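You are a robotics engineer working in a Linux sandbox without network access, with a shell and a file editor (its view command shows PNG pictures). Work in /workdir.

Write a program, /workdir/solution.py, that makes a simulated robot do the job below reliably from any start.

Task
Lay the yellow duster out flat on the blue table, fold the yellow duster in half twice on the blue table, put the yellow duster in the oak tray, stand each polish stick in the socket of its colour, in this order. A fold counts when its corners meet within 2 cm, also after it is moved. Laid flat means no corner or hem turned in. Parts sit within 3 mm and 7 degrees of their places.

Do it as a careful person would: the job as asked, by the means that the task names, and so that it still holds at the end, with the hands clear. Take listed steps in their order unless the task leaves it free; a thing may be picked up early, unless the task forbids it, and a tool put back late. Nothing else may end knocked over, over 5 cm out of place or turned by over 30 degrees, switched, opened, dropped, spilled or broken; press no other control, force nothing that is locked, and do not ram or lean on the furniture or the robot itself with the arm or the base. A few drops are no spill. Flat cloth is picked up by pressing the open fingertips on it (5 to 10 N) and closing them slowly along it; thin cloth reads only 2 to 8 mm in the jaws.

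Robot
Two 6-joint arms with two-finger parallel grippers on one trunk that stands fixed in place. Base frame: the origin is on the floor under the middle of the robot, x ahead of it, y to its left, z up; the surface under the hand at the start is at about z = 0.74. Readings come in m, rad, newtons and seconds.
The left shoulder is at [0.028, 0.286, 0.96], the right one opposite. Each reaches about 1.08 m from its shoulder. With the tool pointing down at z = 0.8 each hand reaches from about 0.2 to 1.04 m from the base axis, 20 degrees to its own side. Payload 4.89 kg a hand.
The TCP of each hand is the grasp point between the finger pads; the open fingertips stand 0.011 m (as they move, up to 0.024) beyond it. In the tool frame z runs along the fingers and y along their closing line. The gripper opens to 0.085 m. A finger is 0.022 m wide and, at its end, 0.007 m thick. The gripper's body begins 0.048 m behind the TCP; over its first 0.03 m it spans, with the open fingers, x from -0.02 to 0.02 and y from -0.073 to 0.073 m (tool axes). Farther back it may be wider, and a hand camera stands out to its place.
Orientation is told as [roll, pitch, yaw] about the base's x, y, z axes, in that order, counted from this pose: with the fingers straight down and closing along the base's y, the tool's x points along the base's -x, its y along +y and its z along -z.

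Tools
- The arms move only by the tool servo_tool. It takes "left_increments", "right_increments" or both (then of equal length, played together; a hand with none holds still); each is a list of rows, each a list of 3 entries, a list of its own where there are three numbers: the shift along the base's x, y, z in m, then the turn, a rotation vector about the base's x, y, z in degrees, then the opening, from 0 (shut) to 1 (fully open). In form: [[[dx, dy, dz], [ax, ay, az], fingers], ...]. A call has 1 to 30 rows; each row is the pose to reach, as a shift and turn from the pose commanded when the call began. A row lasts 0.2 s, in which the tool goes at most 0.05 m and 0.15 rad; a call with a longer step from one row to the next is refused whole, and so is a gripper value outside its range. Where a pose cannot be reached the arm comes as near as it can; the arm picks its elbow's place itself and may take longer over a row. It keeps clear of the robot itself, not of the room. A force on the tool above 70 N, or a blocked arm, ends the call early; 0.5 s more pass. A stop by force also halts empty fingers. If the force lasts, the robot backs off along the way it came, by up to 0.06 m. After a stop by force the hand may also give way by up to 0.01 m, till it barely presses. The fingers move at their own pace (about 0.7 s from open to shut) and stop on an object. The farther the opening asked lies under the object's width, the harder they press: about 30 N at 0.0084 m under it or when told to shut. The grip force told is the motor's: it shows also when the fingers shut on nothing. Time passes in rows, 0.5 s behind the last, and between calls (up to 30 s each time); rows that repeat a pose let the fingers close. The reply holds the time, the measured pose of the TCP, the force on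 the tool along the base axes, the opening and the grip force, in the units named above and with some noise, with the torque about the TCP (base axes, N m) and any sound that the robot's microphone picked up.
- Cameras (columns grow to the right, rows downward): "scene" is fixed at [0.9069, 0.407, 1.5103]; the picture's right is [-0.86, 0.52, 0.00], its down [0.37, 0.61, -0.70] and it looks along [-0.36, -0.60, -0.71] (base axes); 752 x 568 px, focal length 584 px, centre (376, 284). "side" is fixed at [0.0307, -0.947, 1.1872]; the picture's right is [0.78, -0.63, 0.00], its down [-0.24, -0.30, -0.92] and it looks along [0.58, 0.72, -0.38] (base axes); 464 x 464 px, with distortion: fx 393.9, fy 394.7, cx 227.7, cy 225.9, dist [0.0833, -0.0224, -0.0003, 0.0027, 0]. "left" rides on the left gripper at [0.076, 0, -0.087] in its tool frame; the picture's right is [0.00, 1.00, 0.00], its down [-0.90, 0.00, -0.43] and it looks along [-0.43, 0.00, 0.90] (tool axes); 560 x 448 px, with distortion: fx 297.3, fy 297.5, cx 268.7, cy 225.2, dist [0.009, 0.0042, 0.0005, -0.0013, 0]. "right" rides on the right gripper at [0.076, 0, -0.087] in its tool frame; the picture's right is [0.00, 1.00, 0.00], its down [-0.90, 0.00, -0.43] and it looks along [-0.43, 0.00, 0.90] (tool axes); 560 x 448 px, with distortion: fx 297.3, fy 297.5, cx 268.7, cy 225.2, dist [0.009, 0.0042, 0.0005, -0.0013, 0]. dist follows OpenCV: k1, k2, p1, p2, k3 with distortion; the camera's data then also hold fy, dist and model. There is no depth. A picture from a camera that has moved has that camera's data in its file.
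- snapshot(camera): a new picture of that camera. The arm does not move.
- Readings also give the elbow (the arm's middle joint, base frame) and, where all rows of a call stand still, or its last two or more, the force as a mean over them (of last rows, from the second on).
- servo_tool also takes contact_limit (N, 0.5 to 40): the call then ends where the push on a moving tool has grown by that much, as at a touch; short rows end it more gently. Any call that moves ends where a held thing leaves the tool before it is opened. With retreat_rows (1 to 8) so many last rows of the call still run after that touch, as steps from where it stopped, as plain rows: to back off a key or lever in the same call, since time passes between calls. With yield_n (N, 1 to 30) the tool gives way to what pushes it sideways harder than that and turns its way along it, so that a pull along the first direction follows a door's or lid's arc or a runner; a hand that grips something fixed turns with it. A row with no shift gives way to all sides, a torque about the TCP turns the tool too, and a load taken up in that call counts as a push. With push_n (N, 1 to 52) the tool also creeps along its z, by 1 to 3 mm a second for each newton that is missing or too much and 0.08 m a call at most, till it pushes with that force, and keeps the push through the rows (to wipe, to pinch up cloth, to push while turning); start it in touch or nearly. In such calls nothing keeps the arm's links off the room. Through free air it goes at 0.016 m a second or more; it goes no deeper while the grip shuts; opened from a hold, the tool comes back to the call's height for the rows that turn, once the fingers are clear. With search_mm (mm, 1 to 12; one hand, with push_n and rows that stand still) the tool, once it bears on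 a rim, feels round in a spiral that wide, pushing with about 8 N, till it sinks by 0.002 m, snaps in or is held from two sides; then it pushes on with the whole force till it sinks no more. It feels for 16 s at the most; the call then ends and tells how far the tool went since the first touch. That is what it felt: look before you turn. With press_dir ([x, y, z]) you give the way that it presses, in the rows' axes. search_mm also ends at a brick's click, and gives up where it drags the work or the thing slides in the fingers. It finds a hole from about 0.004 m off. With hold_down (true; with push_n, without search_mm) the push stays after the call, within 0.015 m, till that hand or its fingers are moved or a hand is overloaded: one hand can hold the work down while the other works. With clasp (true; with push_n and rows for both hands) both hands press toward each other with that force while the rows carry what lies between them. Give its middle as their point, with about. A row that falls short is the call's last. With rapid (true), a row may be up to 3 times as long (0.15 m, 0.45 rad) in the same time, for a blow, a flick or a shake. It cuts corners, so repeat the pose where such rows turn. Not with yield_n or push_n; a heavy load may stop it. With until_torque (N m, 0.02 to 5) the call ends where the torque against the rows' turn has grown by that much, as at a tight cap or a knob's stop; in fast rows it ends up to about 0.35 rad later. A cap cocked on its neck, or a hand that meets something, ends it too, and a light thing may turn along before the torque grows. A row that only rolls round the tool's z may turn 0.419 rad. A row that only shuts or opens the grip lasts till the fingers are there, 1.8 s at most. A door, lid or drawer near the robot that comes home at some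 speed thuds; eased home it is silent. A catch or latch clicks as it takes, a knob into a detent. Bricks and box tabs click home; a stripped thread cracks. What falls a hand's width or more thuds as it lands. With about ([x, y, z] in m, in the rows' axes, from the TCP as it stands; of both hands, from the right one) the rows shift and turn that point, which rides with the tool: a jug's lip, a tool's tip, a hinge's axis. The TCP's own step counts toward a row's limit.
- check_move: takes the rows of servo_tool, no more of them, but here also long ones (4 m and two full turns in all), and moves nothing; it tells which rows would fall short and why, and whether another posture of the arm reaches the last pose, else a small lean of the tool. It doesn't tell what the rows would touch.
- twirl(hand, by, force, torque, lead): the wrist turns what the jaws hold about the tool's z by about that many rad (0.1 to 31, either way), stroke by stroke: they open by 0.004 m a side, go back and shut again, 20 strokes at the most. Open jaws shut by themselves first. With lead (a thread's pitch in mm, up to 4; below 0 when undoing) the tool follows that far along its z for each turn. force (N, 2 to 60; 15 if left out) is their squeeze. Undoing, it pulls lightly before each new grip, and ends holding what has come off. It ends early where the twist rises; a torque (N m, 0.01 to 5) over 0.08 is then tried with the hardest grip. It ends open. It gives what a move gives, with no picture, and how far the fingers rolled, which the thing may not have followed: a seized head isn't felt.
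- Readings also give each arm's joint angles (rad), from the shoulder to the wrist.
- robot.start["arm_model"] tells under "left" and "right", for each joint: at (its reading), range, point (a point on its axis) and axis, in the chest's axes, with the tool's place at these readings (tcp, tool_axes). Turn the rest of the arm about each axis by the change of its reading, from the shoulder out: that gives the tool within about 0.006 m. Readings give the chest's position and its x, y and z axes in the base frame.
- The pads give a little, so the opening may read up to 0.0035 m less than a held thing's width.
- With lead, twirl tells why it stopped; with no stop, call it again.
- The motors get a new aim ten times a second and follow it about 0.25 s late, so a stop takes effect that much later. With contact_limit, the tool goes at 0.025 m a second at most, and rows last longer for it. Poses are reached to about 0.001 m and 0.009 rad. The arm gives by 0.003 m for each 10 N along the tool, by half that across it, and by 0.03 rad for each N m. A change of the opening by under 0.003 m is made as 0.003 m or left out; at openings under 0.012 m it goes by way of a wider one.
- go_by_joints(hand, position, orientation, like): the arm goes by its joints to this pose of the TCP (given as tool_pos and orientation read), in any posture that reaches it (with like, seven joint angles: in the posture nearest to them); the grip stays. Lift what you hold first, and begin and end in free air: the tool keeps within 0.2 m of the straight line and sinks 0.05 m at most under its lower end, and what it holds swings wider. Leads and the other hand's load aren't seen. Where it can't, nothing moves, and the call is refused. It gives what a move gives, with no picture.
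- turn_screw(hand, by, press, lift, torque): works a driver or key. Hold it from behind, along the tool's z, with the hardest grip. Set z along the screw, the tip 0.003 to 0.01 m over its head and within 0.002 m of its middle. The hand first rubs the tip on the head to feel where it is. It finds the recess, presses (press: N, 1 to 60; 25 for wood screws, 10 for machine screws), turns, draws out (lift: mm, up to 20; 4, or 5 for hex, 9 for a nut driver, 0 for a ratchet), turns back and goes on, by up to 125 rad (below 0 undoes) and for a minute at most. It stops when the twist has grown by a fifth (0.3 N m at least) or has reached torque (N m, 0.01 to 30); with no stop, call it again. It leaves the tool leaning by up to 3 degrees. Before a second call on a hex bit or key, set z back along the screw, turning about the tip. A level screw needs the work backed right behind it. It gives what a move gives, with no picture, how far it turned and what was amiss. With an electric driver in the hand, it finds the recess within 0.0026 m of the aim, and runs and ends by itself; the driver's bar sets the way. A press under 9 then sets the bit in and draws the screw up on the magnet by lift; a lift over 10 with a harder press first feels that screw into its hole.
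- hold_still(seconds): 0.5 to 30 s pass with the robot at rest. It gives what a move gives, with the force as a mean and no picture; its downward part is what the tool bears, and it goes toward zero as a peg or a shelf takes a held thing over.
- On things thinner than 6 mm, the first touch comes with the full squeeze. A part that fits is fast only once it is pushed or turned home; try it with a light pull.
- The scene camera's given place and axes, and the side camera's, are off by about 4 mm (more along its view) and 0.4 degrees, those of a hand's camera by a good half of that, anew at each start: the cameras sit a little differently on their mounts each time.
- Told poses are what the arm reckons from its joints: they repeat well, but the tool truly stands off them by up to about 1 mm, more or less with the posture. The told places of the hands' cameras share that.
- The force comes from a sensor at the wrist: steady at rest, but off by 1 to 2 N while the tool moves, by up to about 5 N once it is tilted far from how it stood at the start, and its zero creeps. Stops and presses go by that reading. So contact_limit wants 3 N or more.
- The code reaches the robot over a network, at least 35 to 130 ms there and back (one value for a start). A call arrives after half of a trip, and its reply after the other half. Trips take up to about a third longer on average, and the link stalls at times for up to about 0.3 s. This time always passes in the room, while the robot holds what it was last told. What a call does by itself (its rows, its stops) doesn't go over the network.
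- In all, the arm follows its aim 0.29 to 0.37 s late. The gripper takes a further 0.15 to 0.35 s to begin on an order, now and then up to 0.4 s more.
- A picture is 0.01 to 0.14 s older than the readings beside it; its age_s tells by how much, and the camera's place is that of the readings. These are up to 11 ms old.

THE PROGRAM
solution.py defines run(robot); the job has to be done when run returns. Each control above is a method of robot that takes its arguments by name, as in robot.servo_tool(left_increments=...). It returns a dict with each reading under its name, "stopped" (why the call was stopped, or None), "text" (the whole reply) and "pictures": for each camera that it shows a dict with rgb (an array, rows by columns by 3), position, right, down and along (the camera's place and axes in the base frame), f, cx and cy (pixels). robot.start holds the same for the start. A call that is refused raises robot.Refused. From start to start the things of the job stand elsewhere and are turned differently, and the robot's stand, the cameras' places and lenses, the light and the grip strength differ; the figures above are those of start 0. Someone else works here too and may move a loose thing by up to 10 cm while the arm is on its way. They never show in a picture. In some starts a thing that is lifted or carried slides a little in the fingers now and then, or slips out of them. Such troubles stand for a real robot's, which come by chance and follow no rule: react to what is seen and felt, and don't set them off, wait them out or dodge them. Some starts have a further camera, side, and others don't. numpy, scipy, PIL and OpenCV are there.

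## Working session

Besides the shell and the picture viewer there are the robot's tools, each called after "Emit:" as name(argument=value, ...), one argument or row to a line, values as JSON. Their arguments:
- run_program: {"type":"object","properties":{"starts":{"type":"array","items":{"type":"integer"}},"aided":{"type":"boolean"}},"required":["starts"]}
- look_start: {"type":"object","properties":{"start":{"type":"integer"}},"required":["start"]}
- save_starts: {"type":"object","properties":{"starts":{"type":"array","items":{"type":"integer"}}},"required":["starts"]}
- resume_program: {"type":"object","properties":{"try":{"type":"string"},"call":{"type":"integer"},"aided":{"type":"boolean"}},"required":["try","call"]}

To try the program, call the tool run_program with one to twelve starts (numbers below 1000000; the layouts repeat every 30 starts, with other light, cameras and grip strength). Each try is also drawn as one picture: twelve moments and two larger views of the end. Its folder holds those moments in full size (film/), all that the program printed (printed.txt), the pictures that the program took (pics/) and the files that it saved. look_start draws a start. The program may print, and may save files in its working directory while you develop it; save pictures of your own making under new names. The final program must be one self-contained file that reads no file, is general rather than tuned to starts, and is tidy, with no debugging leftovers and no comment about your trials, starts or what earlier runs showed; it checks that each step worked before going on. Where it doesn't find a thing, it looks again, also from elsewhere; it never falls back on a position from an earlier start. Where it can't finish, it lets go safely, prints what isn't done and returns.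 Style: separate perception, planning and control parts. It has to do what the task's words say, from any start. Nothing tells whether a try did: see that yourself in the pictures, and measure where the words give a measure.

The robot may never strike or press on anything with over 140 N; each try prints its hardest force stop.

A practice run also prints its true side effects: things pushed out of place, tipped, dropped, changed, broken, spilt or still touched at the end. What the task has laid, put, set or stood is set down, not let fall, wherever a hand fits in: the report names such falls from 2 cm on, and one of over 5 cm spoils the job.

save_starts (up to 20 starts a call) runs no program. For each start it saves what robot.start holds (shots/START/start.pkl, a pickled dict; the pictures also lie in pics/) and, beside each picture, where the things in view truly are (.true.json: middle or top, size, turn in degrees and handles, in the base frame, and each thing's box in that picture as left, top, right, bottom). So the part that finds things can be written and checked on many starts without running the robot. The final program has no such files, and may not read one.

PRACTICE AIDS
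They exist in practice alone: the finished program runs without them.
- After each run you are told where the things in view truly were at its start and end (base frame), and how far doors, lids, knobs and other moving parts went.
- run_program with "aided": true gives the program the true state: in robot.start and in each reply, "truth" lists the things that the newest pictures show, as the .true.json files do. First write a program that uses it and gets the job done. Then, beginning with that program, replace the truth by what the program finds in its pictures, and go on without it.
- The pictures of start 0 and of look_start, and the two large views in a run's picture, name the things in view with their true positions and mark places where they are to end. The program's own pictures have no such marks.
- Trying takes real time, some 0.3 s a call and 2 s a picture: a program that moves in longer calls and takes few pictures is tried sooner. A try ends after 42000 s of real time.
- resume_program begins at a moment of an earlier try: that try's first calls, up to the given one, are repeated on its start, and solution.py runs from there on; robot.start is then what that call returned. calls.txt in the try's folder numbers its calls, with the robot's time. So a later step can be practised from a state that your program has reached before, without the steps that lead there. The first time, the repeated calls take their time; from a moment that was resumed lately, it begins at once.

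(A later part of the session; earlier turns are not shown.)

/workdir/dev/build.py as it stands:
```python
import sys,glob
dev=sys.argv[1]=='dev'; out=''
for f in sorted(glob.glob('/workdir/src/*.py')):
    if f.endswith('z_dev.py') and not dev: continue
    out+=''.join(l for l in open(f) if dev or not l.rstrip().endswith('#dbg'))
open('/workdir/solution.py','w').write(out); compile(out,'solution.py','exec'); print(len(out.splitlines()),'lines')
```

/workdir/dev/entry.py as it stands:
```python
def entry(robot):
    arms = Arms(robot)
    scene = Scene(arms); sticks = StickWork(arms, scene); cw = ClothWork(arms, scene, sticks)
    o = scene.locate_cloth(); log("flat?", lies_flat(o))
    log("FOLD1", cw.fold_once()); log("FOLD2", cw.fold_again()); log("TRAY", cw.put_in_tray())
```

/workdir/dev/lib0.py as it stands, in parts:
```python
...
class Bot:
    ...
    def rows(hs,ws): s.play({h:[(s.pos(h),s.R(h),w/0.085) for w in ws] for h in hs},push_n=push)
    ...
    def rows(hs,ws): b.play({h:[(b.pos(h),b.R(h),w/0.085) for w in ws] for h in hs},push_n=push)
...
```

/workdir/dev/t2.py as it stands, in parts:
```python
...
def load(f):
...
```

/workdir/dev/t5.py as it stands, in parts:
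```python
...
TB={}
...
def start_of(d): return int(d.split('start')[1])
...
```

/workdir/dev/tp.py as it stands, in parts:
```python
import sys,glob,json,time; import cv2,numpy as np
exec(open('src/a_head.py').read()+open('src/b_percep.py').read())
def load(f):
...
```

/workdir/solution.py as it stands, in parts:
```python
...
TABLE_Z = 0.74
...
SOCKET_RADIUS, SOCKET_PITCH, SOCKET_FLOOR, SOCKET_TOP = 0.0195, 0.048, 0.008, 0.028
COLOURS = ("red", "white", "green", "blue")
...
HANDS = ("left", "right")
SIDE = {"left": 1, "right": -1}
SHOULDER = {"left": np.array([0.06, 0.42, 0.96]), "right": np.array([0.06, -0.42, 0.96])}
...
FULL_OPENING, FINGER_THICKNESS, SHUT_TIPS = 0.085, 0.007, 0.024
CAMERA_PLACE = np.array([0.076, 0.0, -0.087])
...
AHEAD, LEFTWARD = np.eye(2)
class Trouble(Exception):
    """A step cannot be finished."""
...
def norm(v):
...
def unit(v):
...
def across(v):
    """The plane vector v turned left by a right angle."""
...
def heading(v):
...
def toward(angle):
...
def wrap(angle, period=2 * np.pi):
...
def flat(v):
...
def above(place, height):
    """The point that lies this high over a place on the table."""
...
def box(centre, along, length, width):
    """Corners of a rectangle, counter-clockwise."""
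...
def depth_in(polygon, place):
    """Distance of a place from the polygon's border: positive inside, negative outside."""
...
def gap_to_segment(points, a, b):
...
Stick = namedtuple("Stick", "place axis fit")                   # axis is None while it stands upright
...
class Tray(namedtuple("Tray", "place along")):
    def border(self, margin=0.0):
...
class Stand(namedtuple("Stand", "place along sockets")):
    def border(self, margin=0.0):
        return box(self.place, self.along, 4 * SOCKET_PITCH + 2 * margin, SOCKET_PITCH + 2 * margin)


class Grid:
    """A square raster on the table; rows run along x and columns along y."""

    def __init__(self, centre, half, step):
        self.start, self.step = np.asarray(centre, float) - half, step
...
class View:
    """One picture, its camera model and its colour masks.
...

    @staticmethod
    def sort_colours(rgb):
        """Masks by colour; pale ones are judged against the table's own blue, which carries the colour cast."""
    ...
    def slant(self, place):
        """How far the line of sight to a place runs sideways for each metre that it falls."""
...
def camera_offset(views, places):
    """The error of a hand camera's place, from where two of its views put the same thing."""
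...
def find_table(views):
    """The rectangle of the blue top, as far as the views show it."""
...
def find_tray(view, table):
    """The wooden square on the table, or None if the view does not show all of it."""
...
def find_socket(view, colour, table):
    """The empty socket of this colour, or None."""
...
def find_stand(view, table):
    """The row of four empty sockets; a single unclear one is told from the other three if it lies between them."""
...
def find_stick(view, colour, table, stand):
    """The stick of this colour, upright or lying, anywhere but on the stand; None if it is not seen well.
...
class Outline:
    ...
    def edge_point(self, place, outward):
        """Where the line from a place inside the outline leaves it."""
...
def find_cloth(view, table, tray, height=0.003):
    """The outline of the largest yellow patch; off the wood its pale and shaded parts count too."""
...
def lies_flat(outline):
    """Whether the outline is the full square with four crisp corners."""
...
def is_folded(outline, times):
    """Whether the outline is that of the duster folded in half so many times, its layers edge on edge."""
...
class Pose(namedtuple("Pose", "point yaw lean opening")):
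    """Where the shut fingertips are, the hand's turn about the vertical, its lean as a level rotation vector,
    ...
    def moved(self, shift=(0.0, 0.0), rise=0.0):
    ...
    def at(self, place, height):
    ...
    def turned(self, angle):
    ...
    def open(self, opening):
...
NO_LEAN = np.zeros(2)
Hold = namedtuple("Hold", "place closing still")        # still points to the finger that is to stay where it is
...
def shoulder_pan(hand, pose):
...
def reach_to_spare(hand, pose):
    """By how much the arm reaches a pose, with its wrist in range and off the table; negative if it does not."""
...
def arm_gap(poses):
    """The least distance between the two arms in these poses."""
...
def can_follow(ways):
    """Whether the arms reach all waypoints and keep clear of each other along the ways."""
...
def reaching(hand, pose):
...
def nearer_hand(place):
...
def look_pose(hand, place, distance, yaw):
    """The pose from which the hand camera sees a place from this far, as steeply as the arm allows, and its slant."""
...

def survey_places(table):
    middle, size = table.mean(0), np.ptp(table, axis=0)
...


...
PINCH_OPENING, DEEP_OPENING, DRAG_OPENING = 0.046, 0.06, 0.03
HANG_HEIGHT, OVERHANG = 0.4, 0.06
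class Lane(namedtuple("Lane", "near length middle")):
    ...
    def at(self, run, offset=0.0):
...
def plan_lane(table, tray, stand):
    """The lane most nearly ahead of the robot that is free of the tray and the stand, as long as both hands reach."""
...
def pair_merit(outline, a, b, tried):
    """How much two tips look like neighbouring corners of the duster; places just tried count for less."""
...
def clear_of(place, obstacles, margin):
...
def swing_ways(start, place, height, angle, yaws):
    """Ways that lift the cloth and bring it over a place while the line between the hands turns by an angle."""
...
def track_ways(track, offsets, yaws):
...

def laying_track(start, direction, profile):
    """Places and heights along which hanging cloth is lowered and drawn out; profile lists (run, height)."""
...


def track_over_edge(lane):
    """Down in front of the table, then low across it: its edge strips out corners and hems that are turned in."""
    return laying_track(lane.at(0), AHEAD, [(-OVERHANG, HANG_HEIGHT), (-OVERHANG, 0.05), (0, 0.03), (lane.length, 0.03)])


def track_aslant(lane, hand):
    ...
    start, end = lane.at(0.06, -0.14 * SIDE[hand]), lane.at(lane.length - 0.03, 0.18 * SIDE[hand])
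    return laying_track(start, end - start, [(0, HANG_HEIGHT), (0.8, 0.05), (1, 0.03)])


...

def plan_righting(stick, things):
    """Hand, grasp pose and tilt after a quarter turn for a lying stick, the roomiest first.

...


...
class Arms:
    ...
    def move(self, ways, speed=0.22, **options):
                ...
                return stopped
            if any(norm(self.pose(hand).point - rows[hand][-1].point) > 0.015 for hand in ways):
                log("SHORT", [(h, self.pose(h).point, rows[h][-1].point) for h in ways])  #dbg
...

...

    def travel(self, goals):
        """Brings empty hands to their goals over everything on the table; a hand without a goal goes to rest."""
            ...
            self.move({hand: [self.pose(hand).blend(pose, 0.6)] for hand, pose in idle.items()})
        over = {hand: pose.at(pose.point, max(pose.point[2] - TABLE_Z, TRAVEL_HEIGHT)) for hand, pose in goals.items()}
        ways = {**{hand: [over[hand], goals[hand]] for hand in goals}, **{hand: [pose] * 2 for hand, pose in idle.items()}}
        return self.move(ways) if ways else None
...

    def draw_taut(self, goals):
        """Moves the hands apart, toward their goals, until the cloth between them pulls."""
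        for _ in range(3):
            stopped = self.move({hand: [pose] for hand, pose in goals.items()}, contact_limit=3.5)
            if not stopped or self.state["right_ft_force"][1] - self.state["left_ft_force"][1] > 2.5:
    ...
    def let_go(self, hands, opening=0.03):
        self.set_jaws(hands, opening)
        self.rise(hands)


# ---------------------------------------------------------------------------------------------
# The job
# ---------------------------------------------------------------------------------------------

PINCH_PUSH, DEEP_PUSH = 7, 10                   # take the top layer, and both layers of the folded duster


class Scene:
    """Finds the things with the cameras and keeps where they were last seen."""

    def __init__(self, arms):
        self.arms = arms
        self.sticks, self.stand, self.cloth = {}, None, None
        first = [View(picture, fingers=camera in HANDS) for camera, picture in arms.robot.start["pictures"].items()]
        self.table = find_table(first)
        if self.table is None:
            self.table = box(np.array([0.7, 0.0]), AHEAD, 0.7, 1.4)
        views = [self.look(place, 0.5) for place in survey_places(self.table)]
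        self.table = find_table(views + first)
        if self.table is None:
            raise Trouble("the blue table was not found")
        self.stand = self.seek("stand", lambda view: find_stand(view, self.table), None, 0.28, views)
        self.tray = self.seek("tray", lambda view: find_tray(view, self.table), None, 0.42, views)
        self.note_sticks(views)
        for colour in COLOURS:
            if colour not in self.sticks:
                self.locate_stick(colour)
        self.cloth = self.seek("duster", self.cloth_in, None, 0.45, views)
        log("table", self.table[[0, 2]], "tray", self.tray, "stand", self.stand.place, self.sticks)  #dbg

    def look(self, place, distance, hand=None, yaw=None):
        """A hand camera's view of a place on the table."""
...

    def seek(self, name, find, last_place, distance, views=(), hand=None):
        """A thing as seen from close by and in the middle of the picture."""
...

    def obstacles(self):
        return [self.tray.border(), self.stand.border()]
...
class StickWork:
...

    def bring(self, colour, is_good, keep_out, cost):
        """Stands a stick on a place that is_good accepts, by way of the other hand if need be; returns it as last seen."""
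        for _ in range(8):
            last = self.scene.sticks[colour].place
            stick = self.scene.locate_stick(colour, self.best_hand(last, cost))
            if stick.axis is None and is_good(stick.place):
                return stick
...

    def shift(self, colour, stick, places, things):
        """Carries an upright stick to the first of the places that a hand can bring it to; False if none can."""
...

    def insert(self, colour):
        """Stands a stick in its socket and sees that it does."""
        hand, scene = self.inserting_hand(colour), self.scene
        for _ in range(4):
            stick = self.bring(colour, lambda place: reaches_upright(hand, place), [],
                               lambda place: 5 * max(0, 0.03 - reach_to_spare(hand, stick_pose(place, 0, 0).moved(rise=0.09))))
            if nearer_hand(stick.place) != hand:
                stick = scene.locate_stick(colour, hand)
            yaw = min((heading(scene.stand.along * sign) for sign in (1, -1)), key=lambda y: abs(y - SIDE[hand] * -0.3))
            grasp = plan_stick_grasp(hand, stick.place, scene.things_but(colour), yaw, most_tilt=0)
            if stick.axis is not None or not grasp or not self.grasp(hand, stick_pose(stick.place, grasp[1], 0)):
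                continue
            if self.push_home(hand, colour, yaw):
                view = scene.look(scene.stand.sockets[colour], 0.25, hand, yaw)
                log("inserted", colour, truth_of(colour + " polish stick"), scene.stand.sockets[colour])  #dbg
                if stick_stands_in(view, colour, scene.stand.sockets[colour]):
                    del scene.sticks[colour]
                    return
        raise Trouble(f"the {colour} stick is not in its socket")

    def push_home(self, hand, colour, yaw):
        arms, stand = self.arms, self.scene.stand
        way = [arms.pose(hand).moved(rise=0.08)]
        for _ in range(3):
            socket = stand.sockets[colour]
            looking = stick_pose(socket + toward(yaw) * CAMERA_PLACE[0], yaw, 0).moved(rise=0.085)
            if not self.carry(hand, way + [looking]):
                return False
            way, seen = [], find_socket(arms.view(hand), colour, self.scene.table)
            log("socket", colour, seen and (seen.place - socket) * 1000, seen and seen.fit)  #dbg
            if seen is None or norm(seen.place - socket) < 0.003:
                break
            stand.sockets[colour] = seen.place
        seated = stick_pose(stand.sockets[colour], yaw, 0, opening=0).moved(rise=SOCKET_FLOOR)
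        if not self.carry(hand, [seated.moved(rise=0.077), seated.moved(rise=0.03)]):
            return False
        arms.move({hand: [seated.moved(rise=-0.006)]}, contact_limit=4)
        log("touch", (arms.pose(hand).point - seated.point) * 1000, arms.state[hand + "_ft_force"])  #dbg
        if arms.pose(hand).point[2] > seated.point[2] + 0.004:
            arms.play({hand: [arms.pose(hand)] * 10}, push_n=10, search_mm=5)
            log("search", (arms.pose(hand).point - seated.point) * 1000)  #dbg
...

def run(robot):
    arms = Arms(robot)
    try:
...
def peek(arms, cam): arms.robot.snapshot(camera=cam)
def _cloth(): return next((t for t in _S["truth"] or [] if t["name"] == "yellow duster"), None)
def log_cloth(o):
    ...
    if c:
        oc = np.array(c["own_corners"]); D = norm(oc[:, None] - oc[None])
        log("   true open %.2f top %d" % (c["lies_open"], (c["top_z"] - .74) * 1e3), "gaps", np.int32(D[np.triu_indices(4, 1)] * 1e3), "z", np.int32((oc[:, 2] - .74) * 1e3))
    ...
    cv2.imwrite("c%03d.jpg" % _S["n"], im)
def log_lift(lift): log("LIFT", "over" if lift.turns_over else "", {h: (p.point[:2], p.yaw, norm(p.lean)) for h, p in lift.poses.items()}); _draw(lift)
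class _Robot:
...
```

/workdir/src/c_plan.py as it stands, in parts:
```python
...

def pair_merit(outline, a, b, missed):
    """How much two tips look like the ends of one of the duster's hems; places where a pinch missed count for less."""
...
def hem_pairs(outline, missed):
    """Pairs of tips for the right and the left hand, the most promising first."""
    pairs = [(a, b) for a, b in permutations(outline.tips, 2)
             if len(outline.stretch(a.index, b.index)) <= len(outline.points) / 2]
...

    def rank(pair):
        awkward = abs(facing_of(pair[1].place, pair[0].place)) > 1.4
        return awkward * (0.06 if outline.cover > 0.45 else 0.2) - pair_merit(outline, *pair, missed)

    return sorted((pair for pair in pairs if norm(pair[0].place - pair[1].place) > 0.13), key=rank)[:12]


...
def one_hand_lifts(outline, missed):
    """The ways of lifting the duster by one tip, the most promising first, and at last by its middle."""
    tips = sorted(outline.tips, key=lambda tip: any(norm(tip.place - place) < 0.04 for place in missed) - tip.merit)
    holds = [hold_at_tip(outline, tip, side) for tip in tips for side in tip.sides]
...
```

```bash
cd /workdir && cat > dev/ed.py <<'EOF'
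def sub(path, old, new):
    s = open(path).read(); assert s.count(old) == 1, (path, old[:60], s.count(old)); open(path, 'w').write(s.replace(old, new))
def between(path, a, b, new):
    s = open(path).read(); i = s.index(a); j = s.index(b, i) if b else len(s); open(path, 'w').write(s[:i] + new + s[j:])
H, P, C, D, J, Z = ('/workdir/src/' + f + '.py' for f in ('a_head', 'b_percep', 'c_plan', 'd_control', 'e_job', 'z_dev'))
EOF
python3 - <<'EOF'
import sys; sys.path.insert(0,'dev')
from ed import *
between(D, '            if any(norm(self.pose(hand).point - rows[hand][-1].point) > 0.015', '    def travel', '''            ends = {hand: poses[-1] for hand, poses in rows.items()}
            if not self.stands_at(ends):
                log("SHORT", [(h, self.pose(h).point, rows[h][-1].point) for h in ways])  #dbg
                self.play(self.next_rows({hand: [pose] for hand, pose in ends.items()}, speed / 2)[0], **options)
                if not self.stands_at(ends):
                    return "fell short"
            ways = {hand: way[passed:] for hand, way in ways.items()}
        return None

    def stands_at(self, poses):
        return all(norm(self.pose(hand).point - pose.point) < 0.015 for hand, pose in poses.items())

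    def rise(self, hands):
        """Lifts low hands straight up."""
        poses = {hand: self.pose(hand) for hand in hands}
        ways = {hand: [reaching(hand, pose.at(pose.point, TRAVEL_HEIGHT))] for hand, pose in poses.items()
                if pose.point[2] < TABLE_Z + TRAVEL_HEIGHT - 0.02}
        if ways:
            self.move(ways)

''')
sub(D, '''        over = {hand: pose.at(pose.point, max(pose.point[2] - TABLE_Z, TRAVEL_HEIGHT)) for hand, pose in goals.items()}
''', '''        over = {hand: reaching(hand, pose.at(pose.point, max(pose.point[2] - TABLE_Z, TRAVEL_HEIGHT)))
                for hand, pose in goals.items()}
''')
sub(D, '''        self.set_jaws(hands, opening)
        self.rise(hands)
''', '''        self.set_jaws(hands, opening)
        self.rise(hands)

    def withdraw(self):
        """Sets down whatever is still held and takes both hands to rest."""
        if shut := [hand for hand in HANDS if self.opening[hand] == 0]:
            self.move({hand: [self.pose(hand).at(self.pose(hand).point, 0.005)] for hand in shut}, contact_limit=4)
            self.let_go(shut, STICK_OPENING)
        self.travel({})
''')

between(J, 'PINCH_PUSH, DEEP_PUSH', '    def look(self', '''class Scene:
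    """Finds the things with the cameras and keeps where they were last seen."""

    def __init__(self, arms):
        self.arms, self.sticks = arms, {}
        first = {camera: View(picture, fingers=camera in HANDS) for camera, picture in arms.robot.start["pictures"].items()}
        self.table = find_table([view for camera, view in first.items() if camera != "side"])
        if self.table is None:
            self.table = box(np.array([0.7, 0.0]), AHEAD, 0.7, 1.4)
        views = [self.look(place, 0.5, yaw=0) for place in survey_places(self.table)]
        self.table = find_table(views + [view for camera, view in first.items() if camera in HANDS])
        if self.table is None:
            raise Trouble("the blue table was not found")
        self.stand = self.seek("stand", lambda view: find_stand(view, self.table), None, 0.3, views=views)
        self.tray = self.seek("tray", lambda view: find_tray(view, self.table), None, 0.42, views=views)
        self.note_sticks(views)
        for colour in COLOURS:
            if colour not in self.sticks:
                self.locate_stick(colour)
        self.cloth = self.seek("duster", self.cloth_in, None, 0.5, views=views)
        log("table", self.table[[0, 2]], "tray", self.tray, "stand", self.stand.place)  #dbg

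''')
between(J, '    def seek(self', '    def obstacles', '''    def seek(self, name, find, last_place, distance, hand=None, views=()):
        """A thing as seen from close by and in the middle of the picture."""
        for place in self.hints(find, last_place, views):
            for attempt in range(3):
                thing = find(self.look(place, distance + 0.05 * attempt, hand))
                if thing is None:
                    break
                if getattr(thing, "whole", True) and norm(thing.place - place) < 0.2 * distance or attempt == 2:
                    return thing
                place = thing.place
        raise Trouble(f"the {name} was not found")

    def calibrate(self, hand, find, poses):
        """Sees a thing from two poses, half a turn apart, which shows the camera's error and removes it."""
        views = []
        for pose in poses:
            self.arms.travel({hand: pose})
            views.append(self.arms.view(hand))
        things = [find(view) for view in views]
        if all(thing and getattr(thing, "whole", True) for thing in things):
            offset = camera_offset(views, [thing.place for thing in things])
            log("camera offset", hand, offset * 1000)  #dbg
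            if norm(offset) < 0.009:
                self.arms.camera_offset[hand] += offset

    def cloth_in(self, view, height=0.003):
        self.note_sticks([view])
        return find_cloth(view, self.table, self.tray, height)

    def note_sticks(self, views):
        for colour in COLOURS:
            seen = [(norm(view.slant(stick.place)) + 3 * (1 - stick.fit), stick) for view in views
                    if (stick := find_stick(view, colour, self.table, self.stand)) and stick.fit > 0.72]
            if seen:
                self.sticks[colour] = min(seen, key=lambda entry: entry[0])[1]

    def locate_stick(self, colour, hand=None):
        def find(view):
            self.note_sticks([view])
            return find_stick(view, colour, self.table, self.stand)

        last = self.sticks[colour].place if colour in self.sticks else None
        self.sticks[colour] = self.seek(colour + " stick", find, last, 0.25, hand)
        log("stick", colour, self.sticks[colour], truth_of(colour + " polish stick"))  #dbg
        return self.sticks[colour]

    def locate_socket(self, colour, hand):
        socket = self.seek(colour + " socket", lambda view: find_socket(view, colour, self.table),
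                           self.stand.sockets[colour], 0.25, hand)
        log("socket", colour, (socket.place - self.stand.sockets[colour]) * 1000, socket.fit, socket.filled, truth_of(colour + " polish stick"))  #dbg
        self.stand = self.stand.moved_to(colour, socket.place)
        return socket

    def locate_cloth(self, expected=None, distance=0.5, height=0.003, hand=None):
        last = self.cloth.place if expected is None else expected
        self.cloth = self.seek("duster", lambda view: self.cloth_in(view, height), last, distance, hand)
        log_cloth(self.cloth)  #dbg
        return self.cloth

    def locate_tray(self, hand):
        self.tray = self.seek("tray", lambda view: find_tray(view, self.table), self.tray.place, 0.42, hand)
        return self.tray

    def has_room(self, place):
        """Whether fingers can press on the table here."""
        return depth_in(self.table, place) > 0.02 and clear_of(place, self.obstacles(), 0.04)

''')
sub(P, '''SOCKET_PITCH + 2 * margin)
''', '''SOCKET_PITCH + 2 * margin)

    def moved_to(self, colour, place):
        """The stand shifted so that the socket of this colour is at the place."""
        shift = place - self.sockets[colour]
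        return Stand(self.place + shift, self.along, {name: socket + shift for name, socket in self.sockets.items()})
''')
between(J, '            last = self.scene.sticks[colour].place\n', '            if stick.axis is None and is_good', '''            stick = self.scene.locate_stick(colour, looking_hand)
''')
sub(J, 'def bring(self, colour, is_good, keep_out, cost):', 'def bring(self, colour, is_good, keep_out, cost, looking_hand=None):')
sub(J, 'stick = self.scene.locate_stick(colour, looking_hand)\n', 'stick = self.scene.locate_stick(colour, looking_hand if is_good(self.scene.sticks[colour].place) else None)\n')
between(J, '    @staticmethod\n    def best_hand', '    def shift(', '')
between(J, '    def insert(self, colour):', None, '''    def insert(self, colour):
        """Stands a stick in its socket, again and again until it is seen there."""
        scene = self.scene
        for _ in range(6):
            hand = self.inserting_hand(colour)
            if scene.locate_socket(colour, hand).filled:
                return
            stick = self.bring(colour, lambda place: reaches_upright(hand, place), [],
                               lambda place: 5 * max(0, 0.03 - reach_to_spare(hand, stick_pose(place, 0, 0).moved(rise=0.09))),
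                               hand)
            yaw = -SIDE[hand] * np.pi / 2 + wrap(heading(scene.stand.along) + SIDE[hand] * np.pi / 2, np.pi)
            things = scene.things_but(colour)
            grasp = plan_stick_grasp(hand, stick.place, things, yaw, most_tilt=0)
            if grasp and self.grasp(hand, pose := stick_pose(stick.place, grasp[1], 0)):
                way = way_to_socket(pose, scene.stand.sockets[colour], yaw, things)
                if self.carry(hand, way):
                    self.push_home(hand, colour, yaw)
        raise Trouble(f"the {colour} stick is not in its socket")

    def push_home(self, hand, colour, yaw):
        """Looks at the socket past the held stick, lowers the stick and feels for the hole if it meets the rim."""
        arms, scene = self.arms, self.scene
        for _ in range(3):
            if not self.carry(hand, [socket_look_pose(hand, scene.stand.sockets[colour], yaw)]):
                return
            if seen := find_socket(arms.view(hand), colour, scene.table):
                log("seen", colour, (seen.place - scene.stand.sockets[colour]) * 1000, seen.fit)  #dbg
                scene.stand = scene.stand.moved_to(colour, seen.place)
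            seated = stick_pose(scene.stand.sockets[colour], yaw, 0, opening=0).moved(rise=SOCKET_FLOOR)
            if not self.carry(hand, [seated.moved(rise=0.077), seated.moved(rise=0.03)]):
                return
            arms.move({hand: [seated.moved(rise=-0.006)]}, contact_limit=4)
            log("touch", (arms.pose(hand).point - seated.point) * 1000, arms.state[hand + "_ft_force"])  #dbg
            if arms.pose(hand).point[2] > seated.point[2] + 0.004:
                arms.play({hand: [arms.pose(hand)] * 10}, push_n=10, search_mm=5)
                log("search", (arms.pose(hand).point - seated.point) * 1000)  #dbg
            if arms.pose(hand).point[2] < seated.point[2] + 0.012:
                break
            self.carry(hand, [seated.moved(rise=0.077)])
        else:
            arms.move({hand: [seated.moved(rise=-0.006)]}, contact_limit=4)
        scene.stand = scene.stand.moved_to(colour, arms.pose(hand).point[:2])
        scene.sticks[colour] = Stick(scene.stand.sockets[colour], None, 1.0)
        arms.let_go([hand], 0.038)

    def insert_all(self):
        scene = self.scene
        for hand, colour in {self.inserting_hand(colour): colour for colour in COLOURS}.items():
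            place = scene.locate_socket(colour, hand).place
            scene.calibrate(hand, lambda view: find_socket(view, colour, scene.table),
                            [socket_look_pose(hand, place, yaw).open(FULL_OPENING) for yaw in half_turn(hand, place)])
        waiting = list(COLOURS)
        while waiting:
            colour = min(waiting, key=lambda name: norm(scene.sticks[name].place - scene.stand.place))
            self.insert(colour)
            waiting.remove(colour)


class ClothWork:
    """Lays the duster out, folds it and puts it away."""

    PINCH_PUSH, DEEP_PUSH, HEM_PUSH = 7, 10, 5      # take the top layer, both layers of the strip, the second crease

    def __init__(self, arms, scene, sticks):
        self.arms, self.scene, self.sticks = arms, scene, sticks
        self.lane = plan_lane(scene.table, scene.tray, scene.stand)
        self.missed = []
        log(self.lane)  #dbg

    def take(self, holds, poses, push):
        """Pinches the cloth at all holds; if one hand gets none, all let go again."""
        holding = self.arms.pinch(holds, push) if self.arms.touch_down(poses) else []
        if len(holding) < len(holds):
            self.missed += [hold.place for hand, hold in holds.items() if hand not in holding]
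            self.arms.let_go(list(holds), PINCH_OPENING)
            return False
        self.missed = []
        return True

    def span(self):
        return norm(self.arms.pose("left").point - self.arms.pose("right").point)

    def swing(self, place, height, facing, yaws):
        start = {hand: self.arms.pose(hand) for hand in yaws}
        return self.arms.carry_cloth(swing_ways(start, place, height, facing, yaws), 0.15)

    def spread_out(self, hands, direction):
        """Opens the fingers low over the table while they smooth the pinched cloth out in a direction."""
        down = {hand: self.arms.pose(hand) for hand in hands}
        self.arms.play({hand: [pose.moved(direction * w / 2, np.sin(norm(pose.lean)) * w / 2).open(w)
                               for w in np.linspace(0.014, PINCH_OPENING, 6)] for hand, pose in down.items()})
        self.arms.rise(hands)

    def hang_by_one_hand(self, hand):
        """Lets the duster hang out and lays it down aslant; returns where it will be."""
        track = track_aslant(self.lane, hand)
        self.swing(*track[0], 0, {hand: 0.0})
        self.arms.carry_cloth(track_ways(track[1:], 0, 0, {hand: 0.0}), 0.13)
        self.spread_out([hand], np.zeros(2))
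        return (track[0][0] + 1.5 * track[-1][0]) / 2.5

    def hang_by_both_hands(self):
        """Draws the hanging duster taut between the hands and lays it down over the table's edge."""
        arms, lane, yaws, track = self.arms, self.lane, cameras_out(0), track_over_edge(self.lane)
        if self.swing(lane.at(0.05), HANG_HEIGHT, 0, yaws):
            arms.draw_taut(track_ways([(lane.at(0.05), HANG_HEIGHT)], 0.4, 0, yaws))
        if not all(arms.holds_cloth(hand) for hand in HANDS):
            track = [(lane.at(lane.length - 0.08), 0.05), *track[-2:]]
        log("span", self.span(), [(self.arms.width(h), self.arms.state[h + "_ft_force"][1]) for h in HANDS])  #dbg
        arms.carry_cloth(track_ways(track, self.span() - 0.01, 0, yaws), 0.11)
        self.spread_out(HANDS, AHEAD)
        return lane.at(lane.length - 0.14)

    def slide(self, outline, shift):
        """Draws the duster over the table, which pulls out ridges and unrolls a trailing hem."""
        if ways := plan_slide(outline, shift):
            self.arms.drag(ways)
        log("slide", shift, ways and list(ways))  #dbg
        return self.scene.locate_cloth(outline.place + shift)

    def turn(self, outline, facing):
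        """Turns the duster on the table so that what faces this heading will face ahead; None if the arms cannot."""
        ways = plan_turn(outline, -facing, self.lane.home, self.scene.has_room)
        if ways is None:
            return None
        log("turn", -facing, [ways["left"][k].yaw for k in (0, -1)])  #dbg
        self.arms.drag(ways)
        return self.scene.locate_cloth(self.lane.home)

    def has_room(self, lift):
        return all(self.scene.has_room(hold.place) for hold in lift.holds.values())

    def two_hand_lift(self, outline, turns_left=2):
        """The most promising lift by both hands, for which the duster may first be turned; or None."""
        for right, left in hem_pairs(outline, self.missed):
            lift = pair_lift(outline, right, left, self.lane)
            if lift and self.has_room(lift):
                return lift
            if turns_left and (after := self.turn(outline, facing_of(left.place, right.place))):
                return self.two_hand_lift(after, turns_left - 1)
        return None

    def one_hand_lift(self, outline):
        lift = None
        for lift in one_hand_lifts(outline, self.missed):
            if self.has_room(lift):
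                break
        if lift is None:
            raise Trouble("the duster is out of reach")
        return lift

    def lay_flat(self):
        """Hangs the duster by what look like two of its corners and lays it down, again and again until it is flat."""
        scene, best, stalled = self.scene, 0.0, 0
        outline = scene.locate_cloth()
        for _ in range(ROUNDS):
            if self.sticks.clear_away(self.lane):
                outline = scene.locate_cloth()
            if lies_flat(outline):
                return
            stalled = 0 if outline.cover > min(best + 0.04, 0.7) else stalled + 1
            best = max(best, outline.cover)
            lift = stalled < 4 and self.two_hand_lift(outline) or self.one_hand_lift(scene.cloth)
            log_lift(lift)  #dbg
            if not self.take(*lift, self.PINCH_PUSH):
                outline = scene.locate_cloth()
            elif len(lift.holds) == 1:
                outline, best = scene.locate_cloth(self.hang_by_one_hand(*lift.holds)), 0.0
            else:
                outline = scene.locate_cloth(self.hang_by_both_hands())
                if outline.cover > 0.8 and not lies_flat(outline):
                    outline = self.slide(outline, -0.1 * AHEAD)
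        if not lies_flat(outline):
            raise Trouble("the duster could not be laid flat")

    def fold(self, eye, facing, opening, push):
        """Pinches both ends of the crease, so that the halves hang side by side, and lays them down along a heading."""
        for _ in range(4):
            outline = self.scene.locate_cloth(hand=eye)
            holds = crease_holds(outline)
            lies = facing_of(holds["left"].place, holds["right"].place)
            poses = press_poses(holds, opening, cameras_out(lies))
            log_lift(Lift(holds, poses or {}))  #dbg
            if poses is None or not self.has_room(Lift(holds, poses)):
                self.turn(outline, lies)
            elif self.take(holds, poses, push):
                track, span, yaws = fold_track(self.lane, facing), self.span(), cameras_out(facing)
                self.swing(*track[0], facing, yaws)
                self.arms.carry_cloth(track_ways(track[1:], span, facing, yaws), 0.08)
                self.arms.let_go(HANDS)
                break
        return self.scene.locate_cloth(self.lane.home, 0.42, 0.006, eye)

    def fold_twice(self):
        scene, cloth = self.scene, self.scene.cloth
        eye = nearer_hand(cloth.place)
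        scene.calibrate(eye, scene.cloth_in, [look_pose(eye, cloth.place, 0.5, yaw)[0]
                                              for yaw in half_turn(eye, cloth.place, cloth.along)])
        return (is_folded(self.fold(eye, first_fold_facing(self.lane), PINCH_OPENING, self.PINCH_PUSH), 1)
                and is_folded(self.fold(eye, 0, DEEP_OPENING, self.DEEP_PUSH), 2))

    def put_in_tray(self):
        """Takes the folded duster by its second crease and draws it into the tray over the rim."""
        scene = self.scene
        hand = min(HANDS, key=lambda h: max(norm(p - SHOULDER[h][:2]) for p in (scene.cloth.place, scene.tray.place)))
        for _ in range(3):
            tray = scene.locate_tray(hand)
            outline = scene.locate_cloth(None, 0.33, 0.012, hand)
            outward, direction = side_toward(outline.along, AHEAD), side_toward(tray.along, tray.place - outline.place)
            angle = wrap(heading(direction) - heading(outward))
            holds = {hand: Hold(outline.edge_point(outline.place, outward) - outward * 0.008, outward, -outward)}
            poses = press_poses(holds, 0.04, {hand: -angle})
            if poses and self.take(holds, poses, self.HEM_PUSH):
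                track, yaws = laying_track(tray.place, direction, TRAY_PROFILE), {hand: poses[hand].yaw + angle}
                self.swing(*track[0], 0, yaws)
                self.arms.carry_cloth(track_ways(track[1:], 0, 0, yaws), 0.08)
                self.arms.let_go([hand])
                break
        outline = scene.locate_cloth(tray.place, 0.35, 0.012, hand)
        return is_folded(outline, 2) and all(depth_in(tray.border(), point) > 0.003 for point in outline.points)

    def finish(self):
        """Lays out, folds and stows the duster; if a fold or the stowing goes wrong it starts afresh."""
        for _ in range(ATTEMPTS):
            self.lay_flat()
            log("FLAT")  #dbg
            if self.fold_twice() and self.put_in_tray():
                return
            log("AGAIN")  #dbg
        raise Trouble("a fold did not come out true")


def run(robot):
    arms, undone = Arms(robot), ["the duster is not folded and in the tray", "the sticks are not all in their sockets"]
    try:
        scene = Scene(arms)
        sticks = StickWork(arms, scene)
        ClothWork(arms, scene, sticks).finish()
        undone.pop(0)
        log("TRAY ok")  #dbg
        sticks.insert_all()
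        log("DONE")  #dbg
        print("Done: the duster is folded and in the tray, and the sticks stand in their sockets.")
    except (Trouble, robot.Refused) as trouble:
        log("TROUBLE", trouble)  #dbg
        print(f"Stopped because {trouble}: {' and '.join(undone)}.")
    arms.withdraw()
''')
sub(J, 'class Scene:', 'ROUNDS, ATTEMPTS = 10, 2\n\n\nclass Scene:')
sub(D, '''        for _ in range(3):
            stopped = self.move({hand: [pose] for hand, pose in goals.items()}, contact_limit=3.5)''', '''        for _ in range(3):
            stopped = self.move(ways, contact_limit=3.5)''')
sub(D, '''def draw_taut(self, goals):
        """Moves the hands apart, toward their goals, until''', '''def draw_taut(self, ways):
        """Moves the hands apart along their ways until''')
sub(C, '''(0, 0.03), (lane.length, 0.03)])''', '''(0, 0.03),
                                            (lane.length, 0.03), (lane.length, 0.005)])''')
sub(C, '(0.8, 0.05), (1, 0.03)])', '(0.8, 0.05), (1, 0.03), (1, 0.005)])')
sub(C, 'def survey_places(', '''def half_turn(hand, place, along=None):
    """Two yaws, half a turn apart and within the wrist's range; square to a direction if one is given."""
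    first = shoulder_pan(hand, Pose(above(place, 0), 0, NO_LEAN, 0)) - np.pi / 2
    if along is not None:
        first += wrap(heading(along) - first, np.pi / 2)
    return first, first + np.pi


def survey_places(''')
sub(C, 'def laying_track(', '''def side_toward(along, wanted):
    """Of the four sides of a square with this axis, the one that faces most nearly the wanted way."""
    return max((turned(along, k * np.pi / 2) for k in range(4)), key=wanted.dot)


def laying_track(''')
sub(C, 'def plan_righting(', '''def socket_look_pose(hand, socket, yaw):
    """The pose, with a held stick clear of the others, in which the hand camera is right over a socket."""
    return reaching(hand, stick_pose(socket + toward(yaw) * CAMERA_PLACE[0], yaw, 0).moved(rise=0.085))


def way_to_socket(pose, socket, yaw, things):
    """Just off the table toward the socket for as far as nothing is near, and then up."""
    start = pose.point[:2]
    shares = [share for share in np.linspace(0, 1, 30)
              if gap_to_segment(things, start, start + (socket - start) * share).min() > 0.05]
    last = pose.moved((socket - start) * max(shares, default=0))._replace(yaw=yaw if shares else pose.yaw)
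    return [pose.moved(rise=0.006), last.moved(rise=0.006), last.moved(rise=0.085)]


def plan_righting(''')
sub(Z, '''log("LIFT", "over" if lift.turns_over else "", {''', '''log("LIFT", {''')
sub(Z, 'def run(robot):\n', '_run = run\ndef run(robot):\n')
EOF
cat > dev/entry_full.py <<'EOF'
def entry(robot): _run(robot)
EOF
python3 dev/build.py dev
cat > dev/t4.py <<'EOF'
import sys,glob,json,time; sys.path.insert(0,'/workdir'); sys.path.insert(0,'/workdir/dev')
from t5 import *
import solution
print('lanes')
for n in (0,1,2,9,10,15,16,20):
    tb=TB[n]; table=box(tb+[.01,0],AHEAD,.66,1.21); tray=Tray(tb+[-.19,-.26],AHEAD); stand=Stand(tb+[-.01,-.29],LEFTWARD,{})
    lane=plan_lane(table,tray,stand); f=first_fold_facing(lane)
    print(n,_r(lane),f,[can_follow(track_ways(track_over_edge(lane),s,0,cameras_out(0))) for s in (.11,.15,.26,.37)],can_follow(track_ways(fold_track(lane,0),.116,0,cameras_out(0))),
      [[round(arm_gap({h:w[0] for h,w in track_ways([(lane.home,0)],s,a,cameras_out(a)).items()})*1000) for a in (-1.5,-1.2,-.8,0,.8,1.2,1.5)] for s in (.116,.26)])
EOF
python3 dev/t4.py
```

```text
1729 lines
lanesTraceback (most recent call last):
  File "/workdir/dev/t4.py", line 8, in <module>
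    print(n,_r(lane),f,[can_follow(track_ways(track_over_edge(lane),s,0,cameras_out(0))) for s in (.11,.15,.26,.37)],can_follow(track_ways(fold_track(lane,0),.116,0,cameras_out(0))),
            ^^
NameError: name '_r' is not defined
```

```bash
cd /workdir && sed -i 's/^import solution$/from solution import _r/' dev/t4.py && python3 dev/t4.py
```

```text
lanes
0 [0.378, 0.45, -0.07] 0.8 [True, True, True, True] True [[32, 61, 66, 66, 66, 41, 16], [78, 105, 148, 170, 125, 86, 64]]
1 [0.328, 0.45, 0.03] 0.8 [True, True, True, True] True [[23, 50, 66, 66, 66, 59, 30], [69, 94, 134, 170, 145, 103, 76]]
2 [0.528, 0.29, 0.43] -0.8 [False, False, True, True] True [[68, 66, 68, 91, 87, 66, 61], [94, 85, 86, 167, 181, 139, 106]]
9 [0.378, 0.45, 0.28] 0.8 [True, True, True, True] True [[-1, 12, 44, 66, 66, 64, 54], [50, 60, 88, 163, 165, 133, 92]]
10 [0.528, 0.45, 0.03] 0.8 [True, True, True, True] True [[15, 41, 66, 66, 66, 48, 16], [58, 86, 127, 170, 135, 91, 50]]
15 [0.378, 0.45, 0.08] 0.8 [True, True, True, True] True [[15, 40, 66, 66, 66, 63, 33], [63, 85, 123, 170, 149, 106, 79]]
16 [0.528, 0.45, -0.07] 0.8 [True, True, True, True] True [[13, 53, 66, 66, 66, 36, 12], [46, 93, 140, 170, 121, 82, 60]]
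20 [0.328, 0.45, 0.0] 0.8 [True, True, True, True] True [[26, 54, 66, 66, 66, 54, 26], [73, 98, 140, 170, 140, 98, 73]]
```

```bash
cd /workdir && cat > dev/t7.py <<'EOF'
import sys,glob,json,time; sys.path.insert(0,'/workdir'); sys.path.insert(0,'/workdir/dev')
from t5 import *
from solution import _r
ims=[]
for c in sys.argv[1:]:
    d=c.rsplit('/',1)[0]; tb=TB[start_of(d)%30]; table=box(tb+[.01,0],AHEAD,.66,1.21); tray=Tray(tb+[-.19,-.3],AHEAD); stand=Stand(tb+[-.01,-.29],LEFTWARD,{})
    lane=plan_lane(table,tray,stand); f=glob.glob(d+'/p'+c[-7:-4]+'*.png')[0]; v=load(f); t0=time.time(); o=find_cloth(v,table,tray); t1=time.time()
    room=lambda p: depth_in(table,p)>.02 and clear_of(p,[tray.border(),stand.border()],.04)
    g=Grid(o.place,.24,.001); im=np.uint8(v.on_grid(cv2.imread(f),g,.003)); u=lambda p: tuple(int(x) for x in ((np.array(p[:2])-g.start)/g.step)[::-1])
    for t in o.tips: cv2.putText(im,'%d'%(t.merit*9.99),u(t.place-unit(t.sides[0]+t.sides[1])*.015),0,.7,(0,0,0),2)
    for k in [t for t in json.load(open(f[:-4]+'.json'))['truth'] if t['name']=='yellow duster'][0]['own_corners']: cv2.circle(im,u(k),5,(0,0,255),-1 if k[2]<.748 else 1)
    what='none'
    for i,(a,b) in enumerate(hem_pairs(o,[])):
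        l=pair_lift(o,a,b,lane)
        if l and all(room(h.place) for h in l.holds.values()):
            what='lift'
            for h in l.holds.values():
                for s in (1,-1): q=h.place+h.closing*s*.0265; cv2.line(im,u(q+across(h.closing)*.011),u(q-across(h.closing)*.011),(255,0,0),4)
            break
        if w:=plan_turn(o,-facing_of(b.place,a.place),lane.home,room):
            what='turn %.1f/%.1f'%(w['left'][-1].yaw-w['left'][0].yaw,-facing_of(b.place,a.place))
            for h in w: cv2.circle(im,u(w[h][0].point),12,(255,0,255),2)
            break
    cv2.line(im,u(a.place),u(b.place),(0,160,0),2); cv2.putText(im,'%s #%d %.2f'%(what,i,pair_merit(o,a,b,[])),(5,470),0,.9,(255,255,255),2); cv2.putText(im,c[5:-4],(5,22),0,.8,(255,255,255),2)
    ims.append(cv2.resize(im,(240,240),interpolation=cv2.INTER_AREA)); print('%.1f/%.1f'%(t1-t0,time.time()-t1),end=' ')
ims+=[ims[0]*0]*(-len(ims)%8); cv2.imwrite('v/a.jpg',np.vstack([np.hstack(ims[i:i+8]) for i in range(0,len(ims),8)]))
EOF
python3 dev/t7.py $(for s in 0 1 6 8 3; do ls runs/028_start$s/c*.jpg | sed -n '2,9p'; done)
```

```text
0.3/0.2 0.3/0.2 0.3/0.2 0.3/0.2 0.3/0.2 0.3/0.2 0.3/0.3 0.2/0.3 0.3/0.1 0.3/0.2 0.3/0.2 0.2/0.2 0.3/0.2 0.3/0.2 0.2/0.2 0.2/0.2 0.3/0.2 0.3/0.2 0.3/0.2 0.2/0.2 0.3/0.2 0.3/0.2 0.3/0.2 0.3/0.2 0.3/0.1 0.3/0.1 0.3/0.1 0.3/0.1 0.3/0.2 0.3/0.1 0.2/0.1 0.2/0.2 0.3/0.1 0.3/0.2 0.3/0.2 0.3/0.1 0.3/0.2 0.3/0.2 0.3/0.2 0.3/0.2 
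```

View /workdir/v/a.jpg

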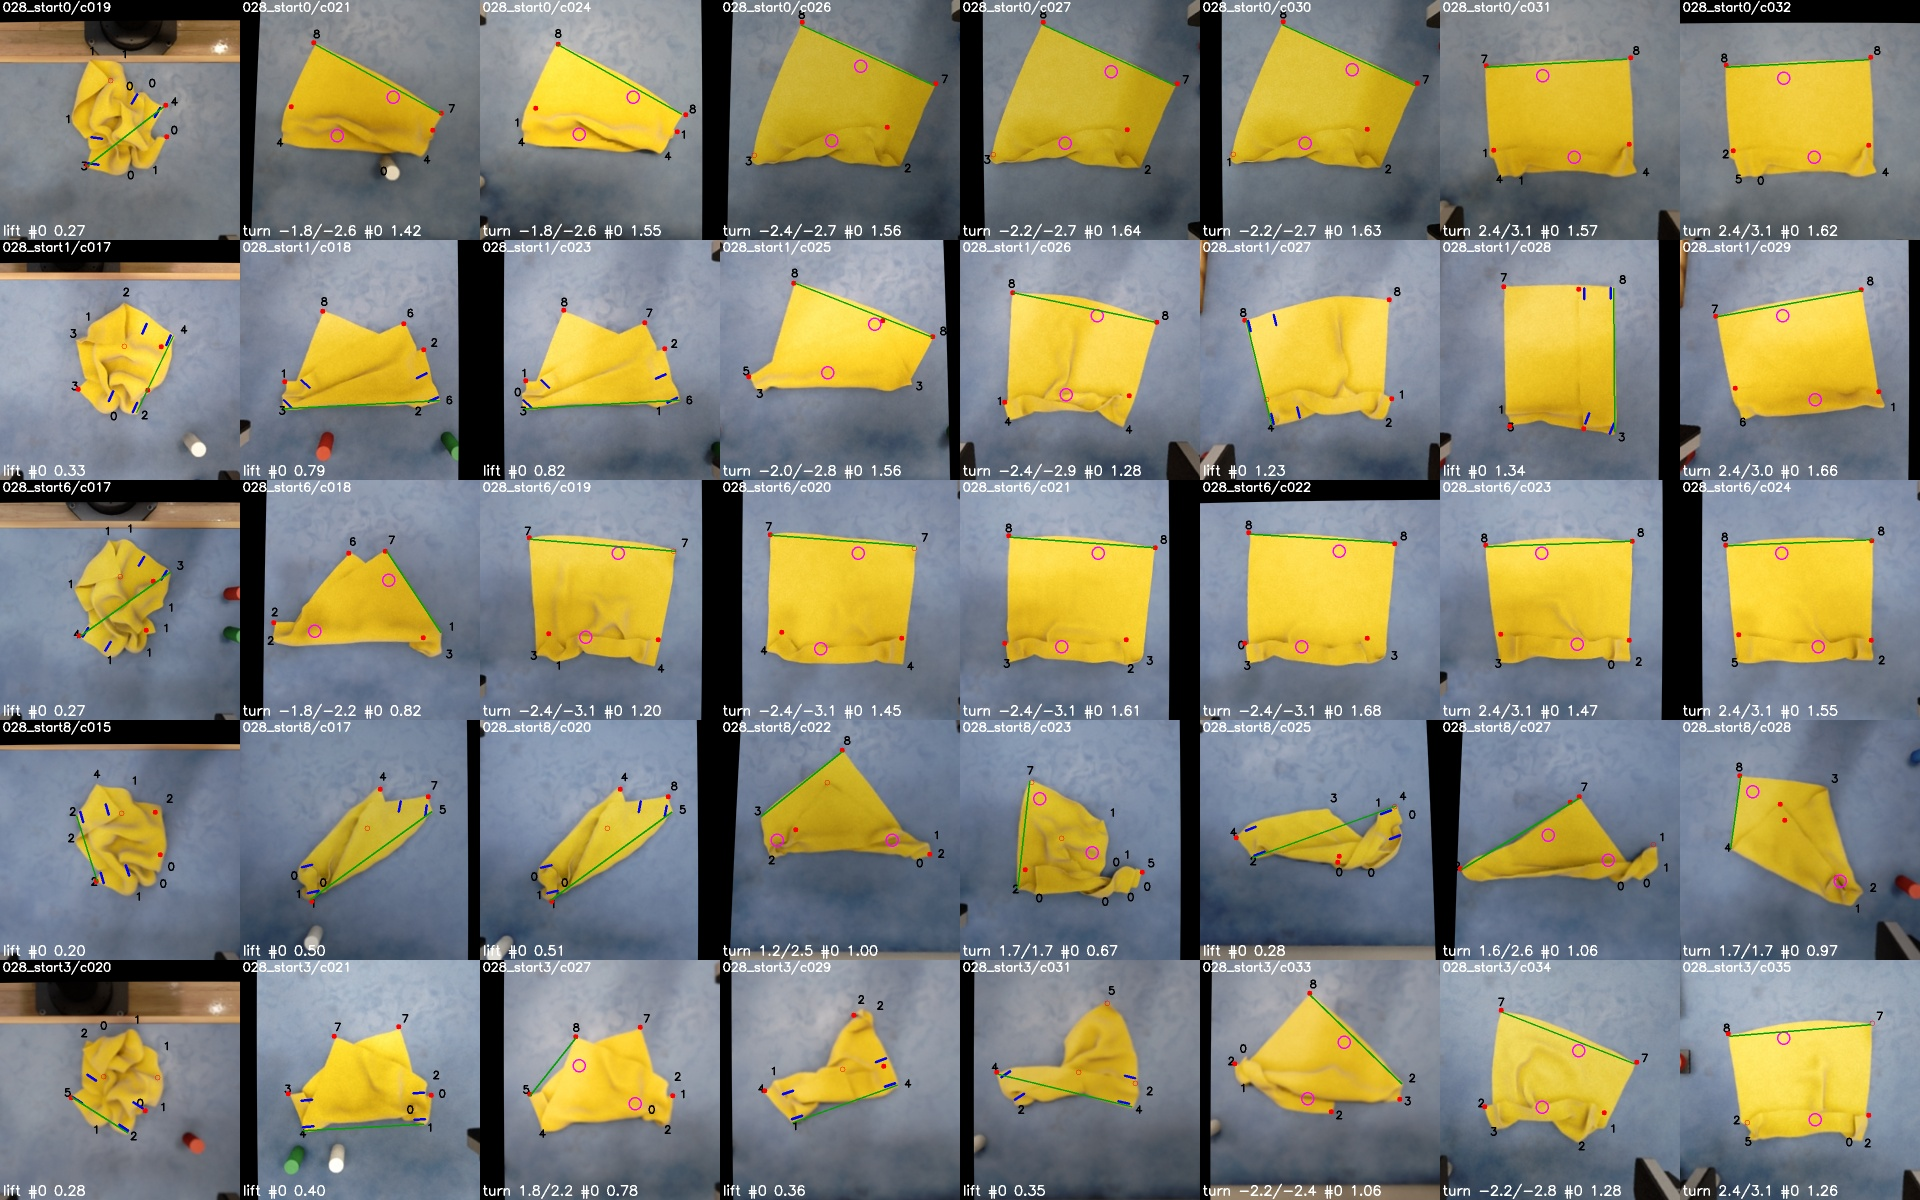

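```bash
cd /workdir && python3 - <<'EOF'
import sys; sys.path.insert(0,'dev')
from ed import *
between(C, 'def pair_merit(', '    pairs = [(a, b) for a, b', '''def pair_merit(outline, a, b):
    """How much two tips look like the ends of one of the duster's hems."""
    span = norm(a.place - b.place)
    straight = np.exp(-(outline.bow(a.index, b.index) / 0.027) ** 2)
    hem = straight * min(span / CLOTH_SIDE, 1) / (1 + 0.3 * outline.roughness(a.place, b.place, 0.04) ** 2)
    return (a.merit * b.merit * (0.6 + 0.6 * hem) + 0.15 * (a.merit + b.merit) + 0.3 * span
            + hem * (0.15 + 1.2 * max(a.merit, b.merit) ** 2) - 8 * max(0, span - CLOTH_SIDE - 0.02))


def is_near(place, places, reach):
    return any(norm(place - other) < reach for other in places)


def hem_pairs(outline, held, missed, turn_cost):
    """Pairs of tips for the right and the left hand, the most promising first.

    The two places that were held last count for less, and so does any place where a pinch missed.
    """
''')
between(C, '    def rank(pair):', '    return sorted((pair', '''    def rank(pair):
        return (turn_cost * (abs(facing_of(pair[1].place, pair[0].place)) > 1.4) - pair_merit(outline, *pair)
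                + 0.5 * all(is_near(tip.place, held, 0.09) for tip in pair)
                + 0.3 * sum(is_near(tip.place, missed, 0.05) for tip in pair))

''')
sub(C, 'key=lambda tip: any(norm(tip.place - place) < 0.04 for place in missed) - tip.merit)', 'key=lambda tip: is_near(tip.place, missed, 0.05) - tip.merit)')
sub(J, '''        for right, left in hem_pairs(outline, self.missed):''', '''        turn_cost = 0.6 if turns_left < 2 else 0.06 if outline.cover > 0.42 else 0.15
        for right, left in hem_pairs(outline, self.held, self.missed, turn_cost):''')
sub(J, '''        self.missed = []
        log(self.lane)''', '''        self.held, self.missed = [], []
        log(self.lane)''')
sub(J, '''        self.arms.rise(hands)

    def hang_by_one''', '''        self.arms.rise(hands)
        self.held = [pose.point[:2] for pose in down.values()] if len(hands) == 2 else []

    def hang_by_one''')
between(J, '    def slide(self', '    def has_room(self, lift', '''    def drag(self, ways, goal):
        self.arms.drag(ways)
        self.held, self.missed = [], []
        return self.scene.locate_cloth(goal)

    def slide(self, outline, shift):
        """Draws the duster over the table, which pulls out ridges and unrolls a trailing hem."""
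        ways = plan_slide(outline, shift)
        log("slide", shift, ways and list(ways))  #dbg
        return self.drag(ways, outline.place + shift) if ways else outline

    def turn(self, outline, facing):
        """Turns the duster on the table so that what faces this heading will face ahead; None if the arms cannot."""
        ways = plan_turn(outline, -facing, self.lane.home, self.scene.has_room)
        if ways: log("turn", -facing, [ways["left"][k].yaw for k in (0, -1)])  #dbg
        return ways and self.drag(ways, self.lane.home)

''')
EOF
sed -i 's/hem_pairs(o,\[\])/hem_pairs(o,[],[],.06)/; s/pair_merit(o,a,b,\[\])/pair_merit(o,a,b)/' dev/t7.py
cat > dev/entry.py <<'EOF'
def entry(robot):
    arms = Arms(robot)
    scene = Scene(arms); sticks = StickWork(arms, scene); cw = ClothWork(arms, scene, sticks)
    log("FOLD2", cw.fold_twice()); log("TRAY", cw.put_in_tray())
    sticks.insert_all()
EOF
python3 dev/build.py dev; python3 dev/t7.py runs/028_start1/c01[78].jpg
```

```text
1739 lines
0.3/0.1 0.3/0.2 
```

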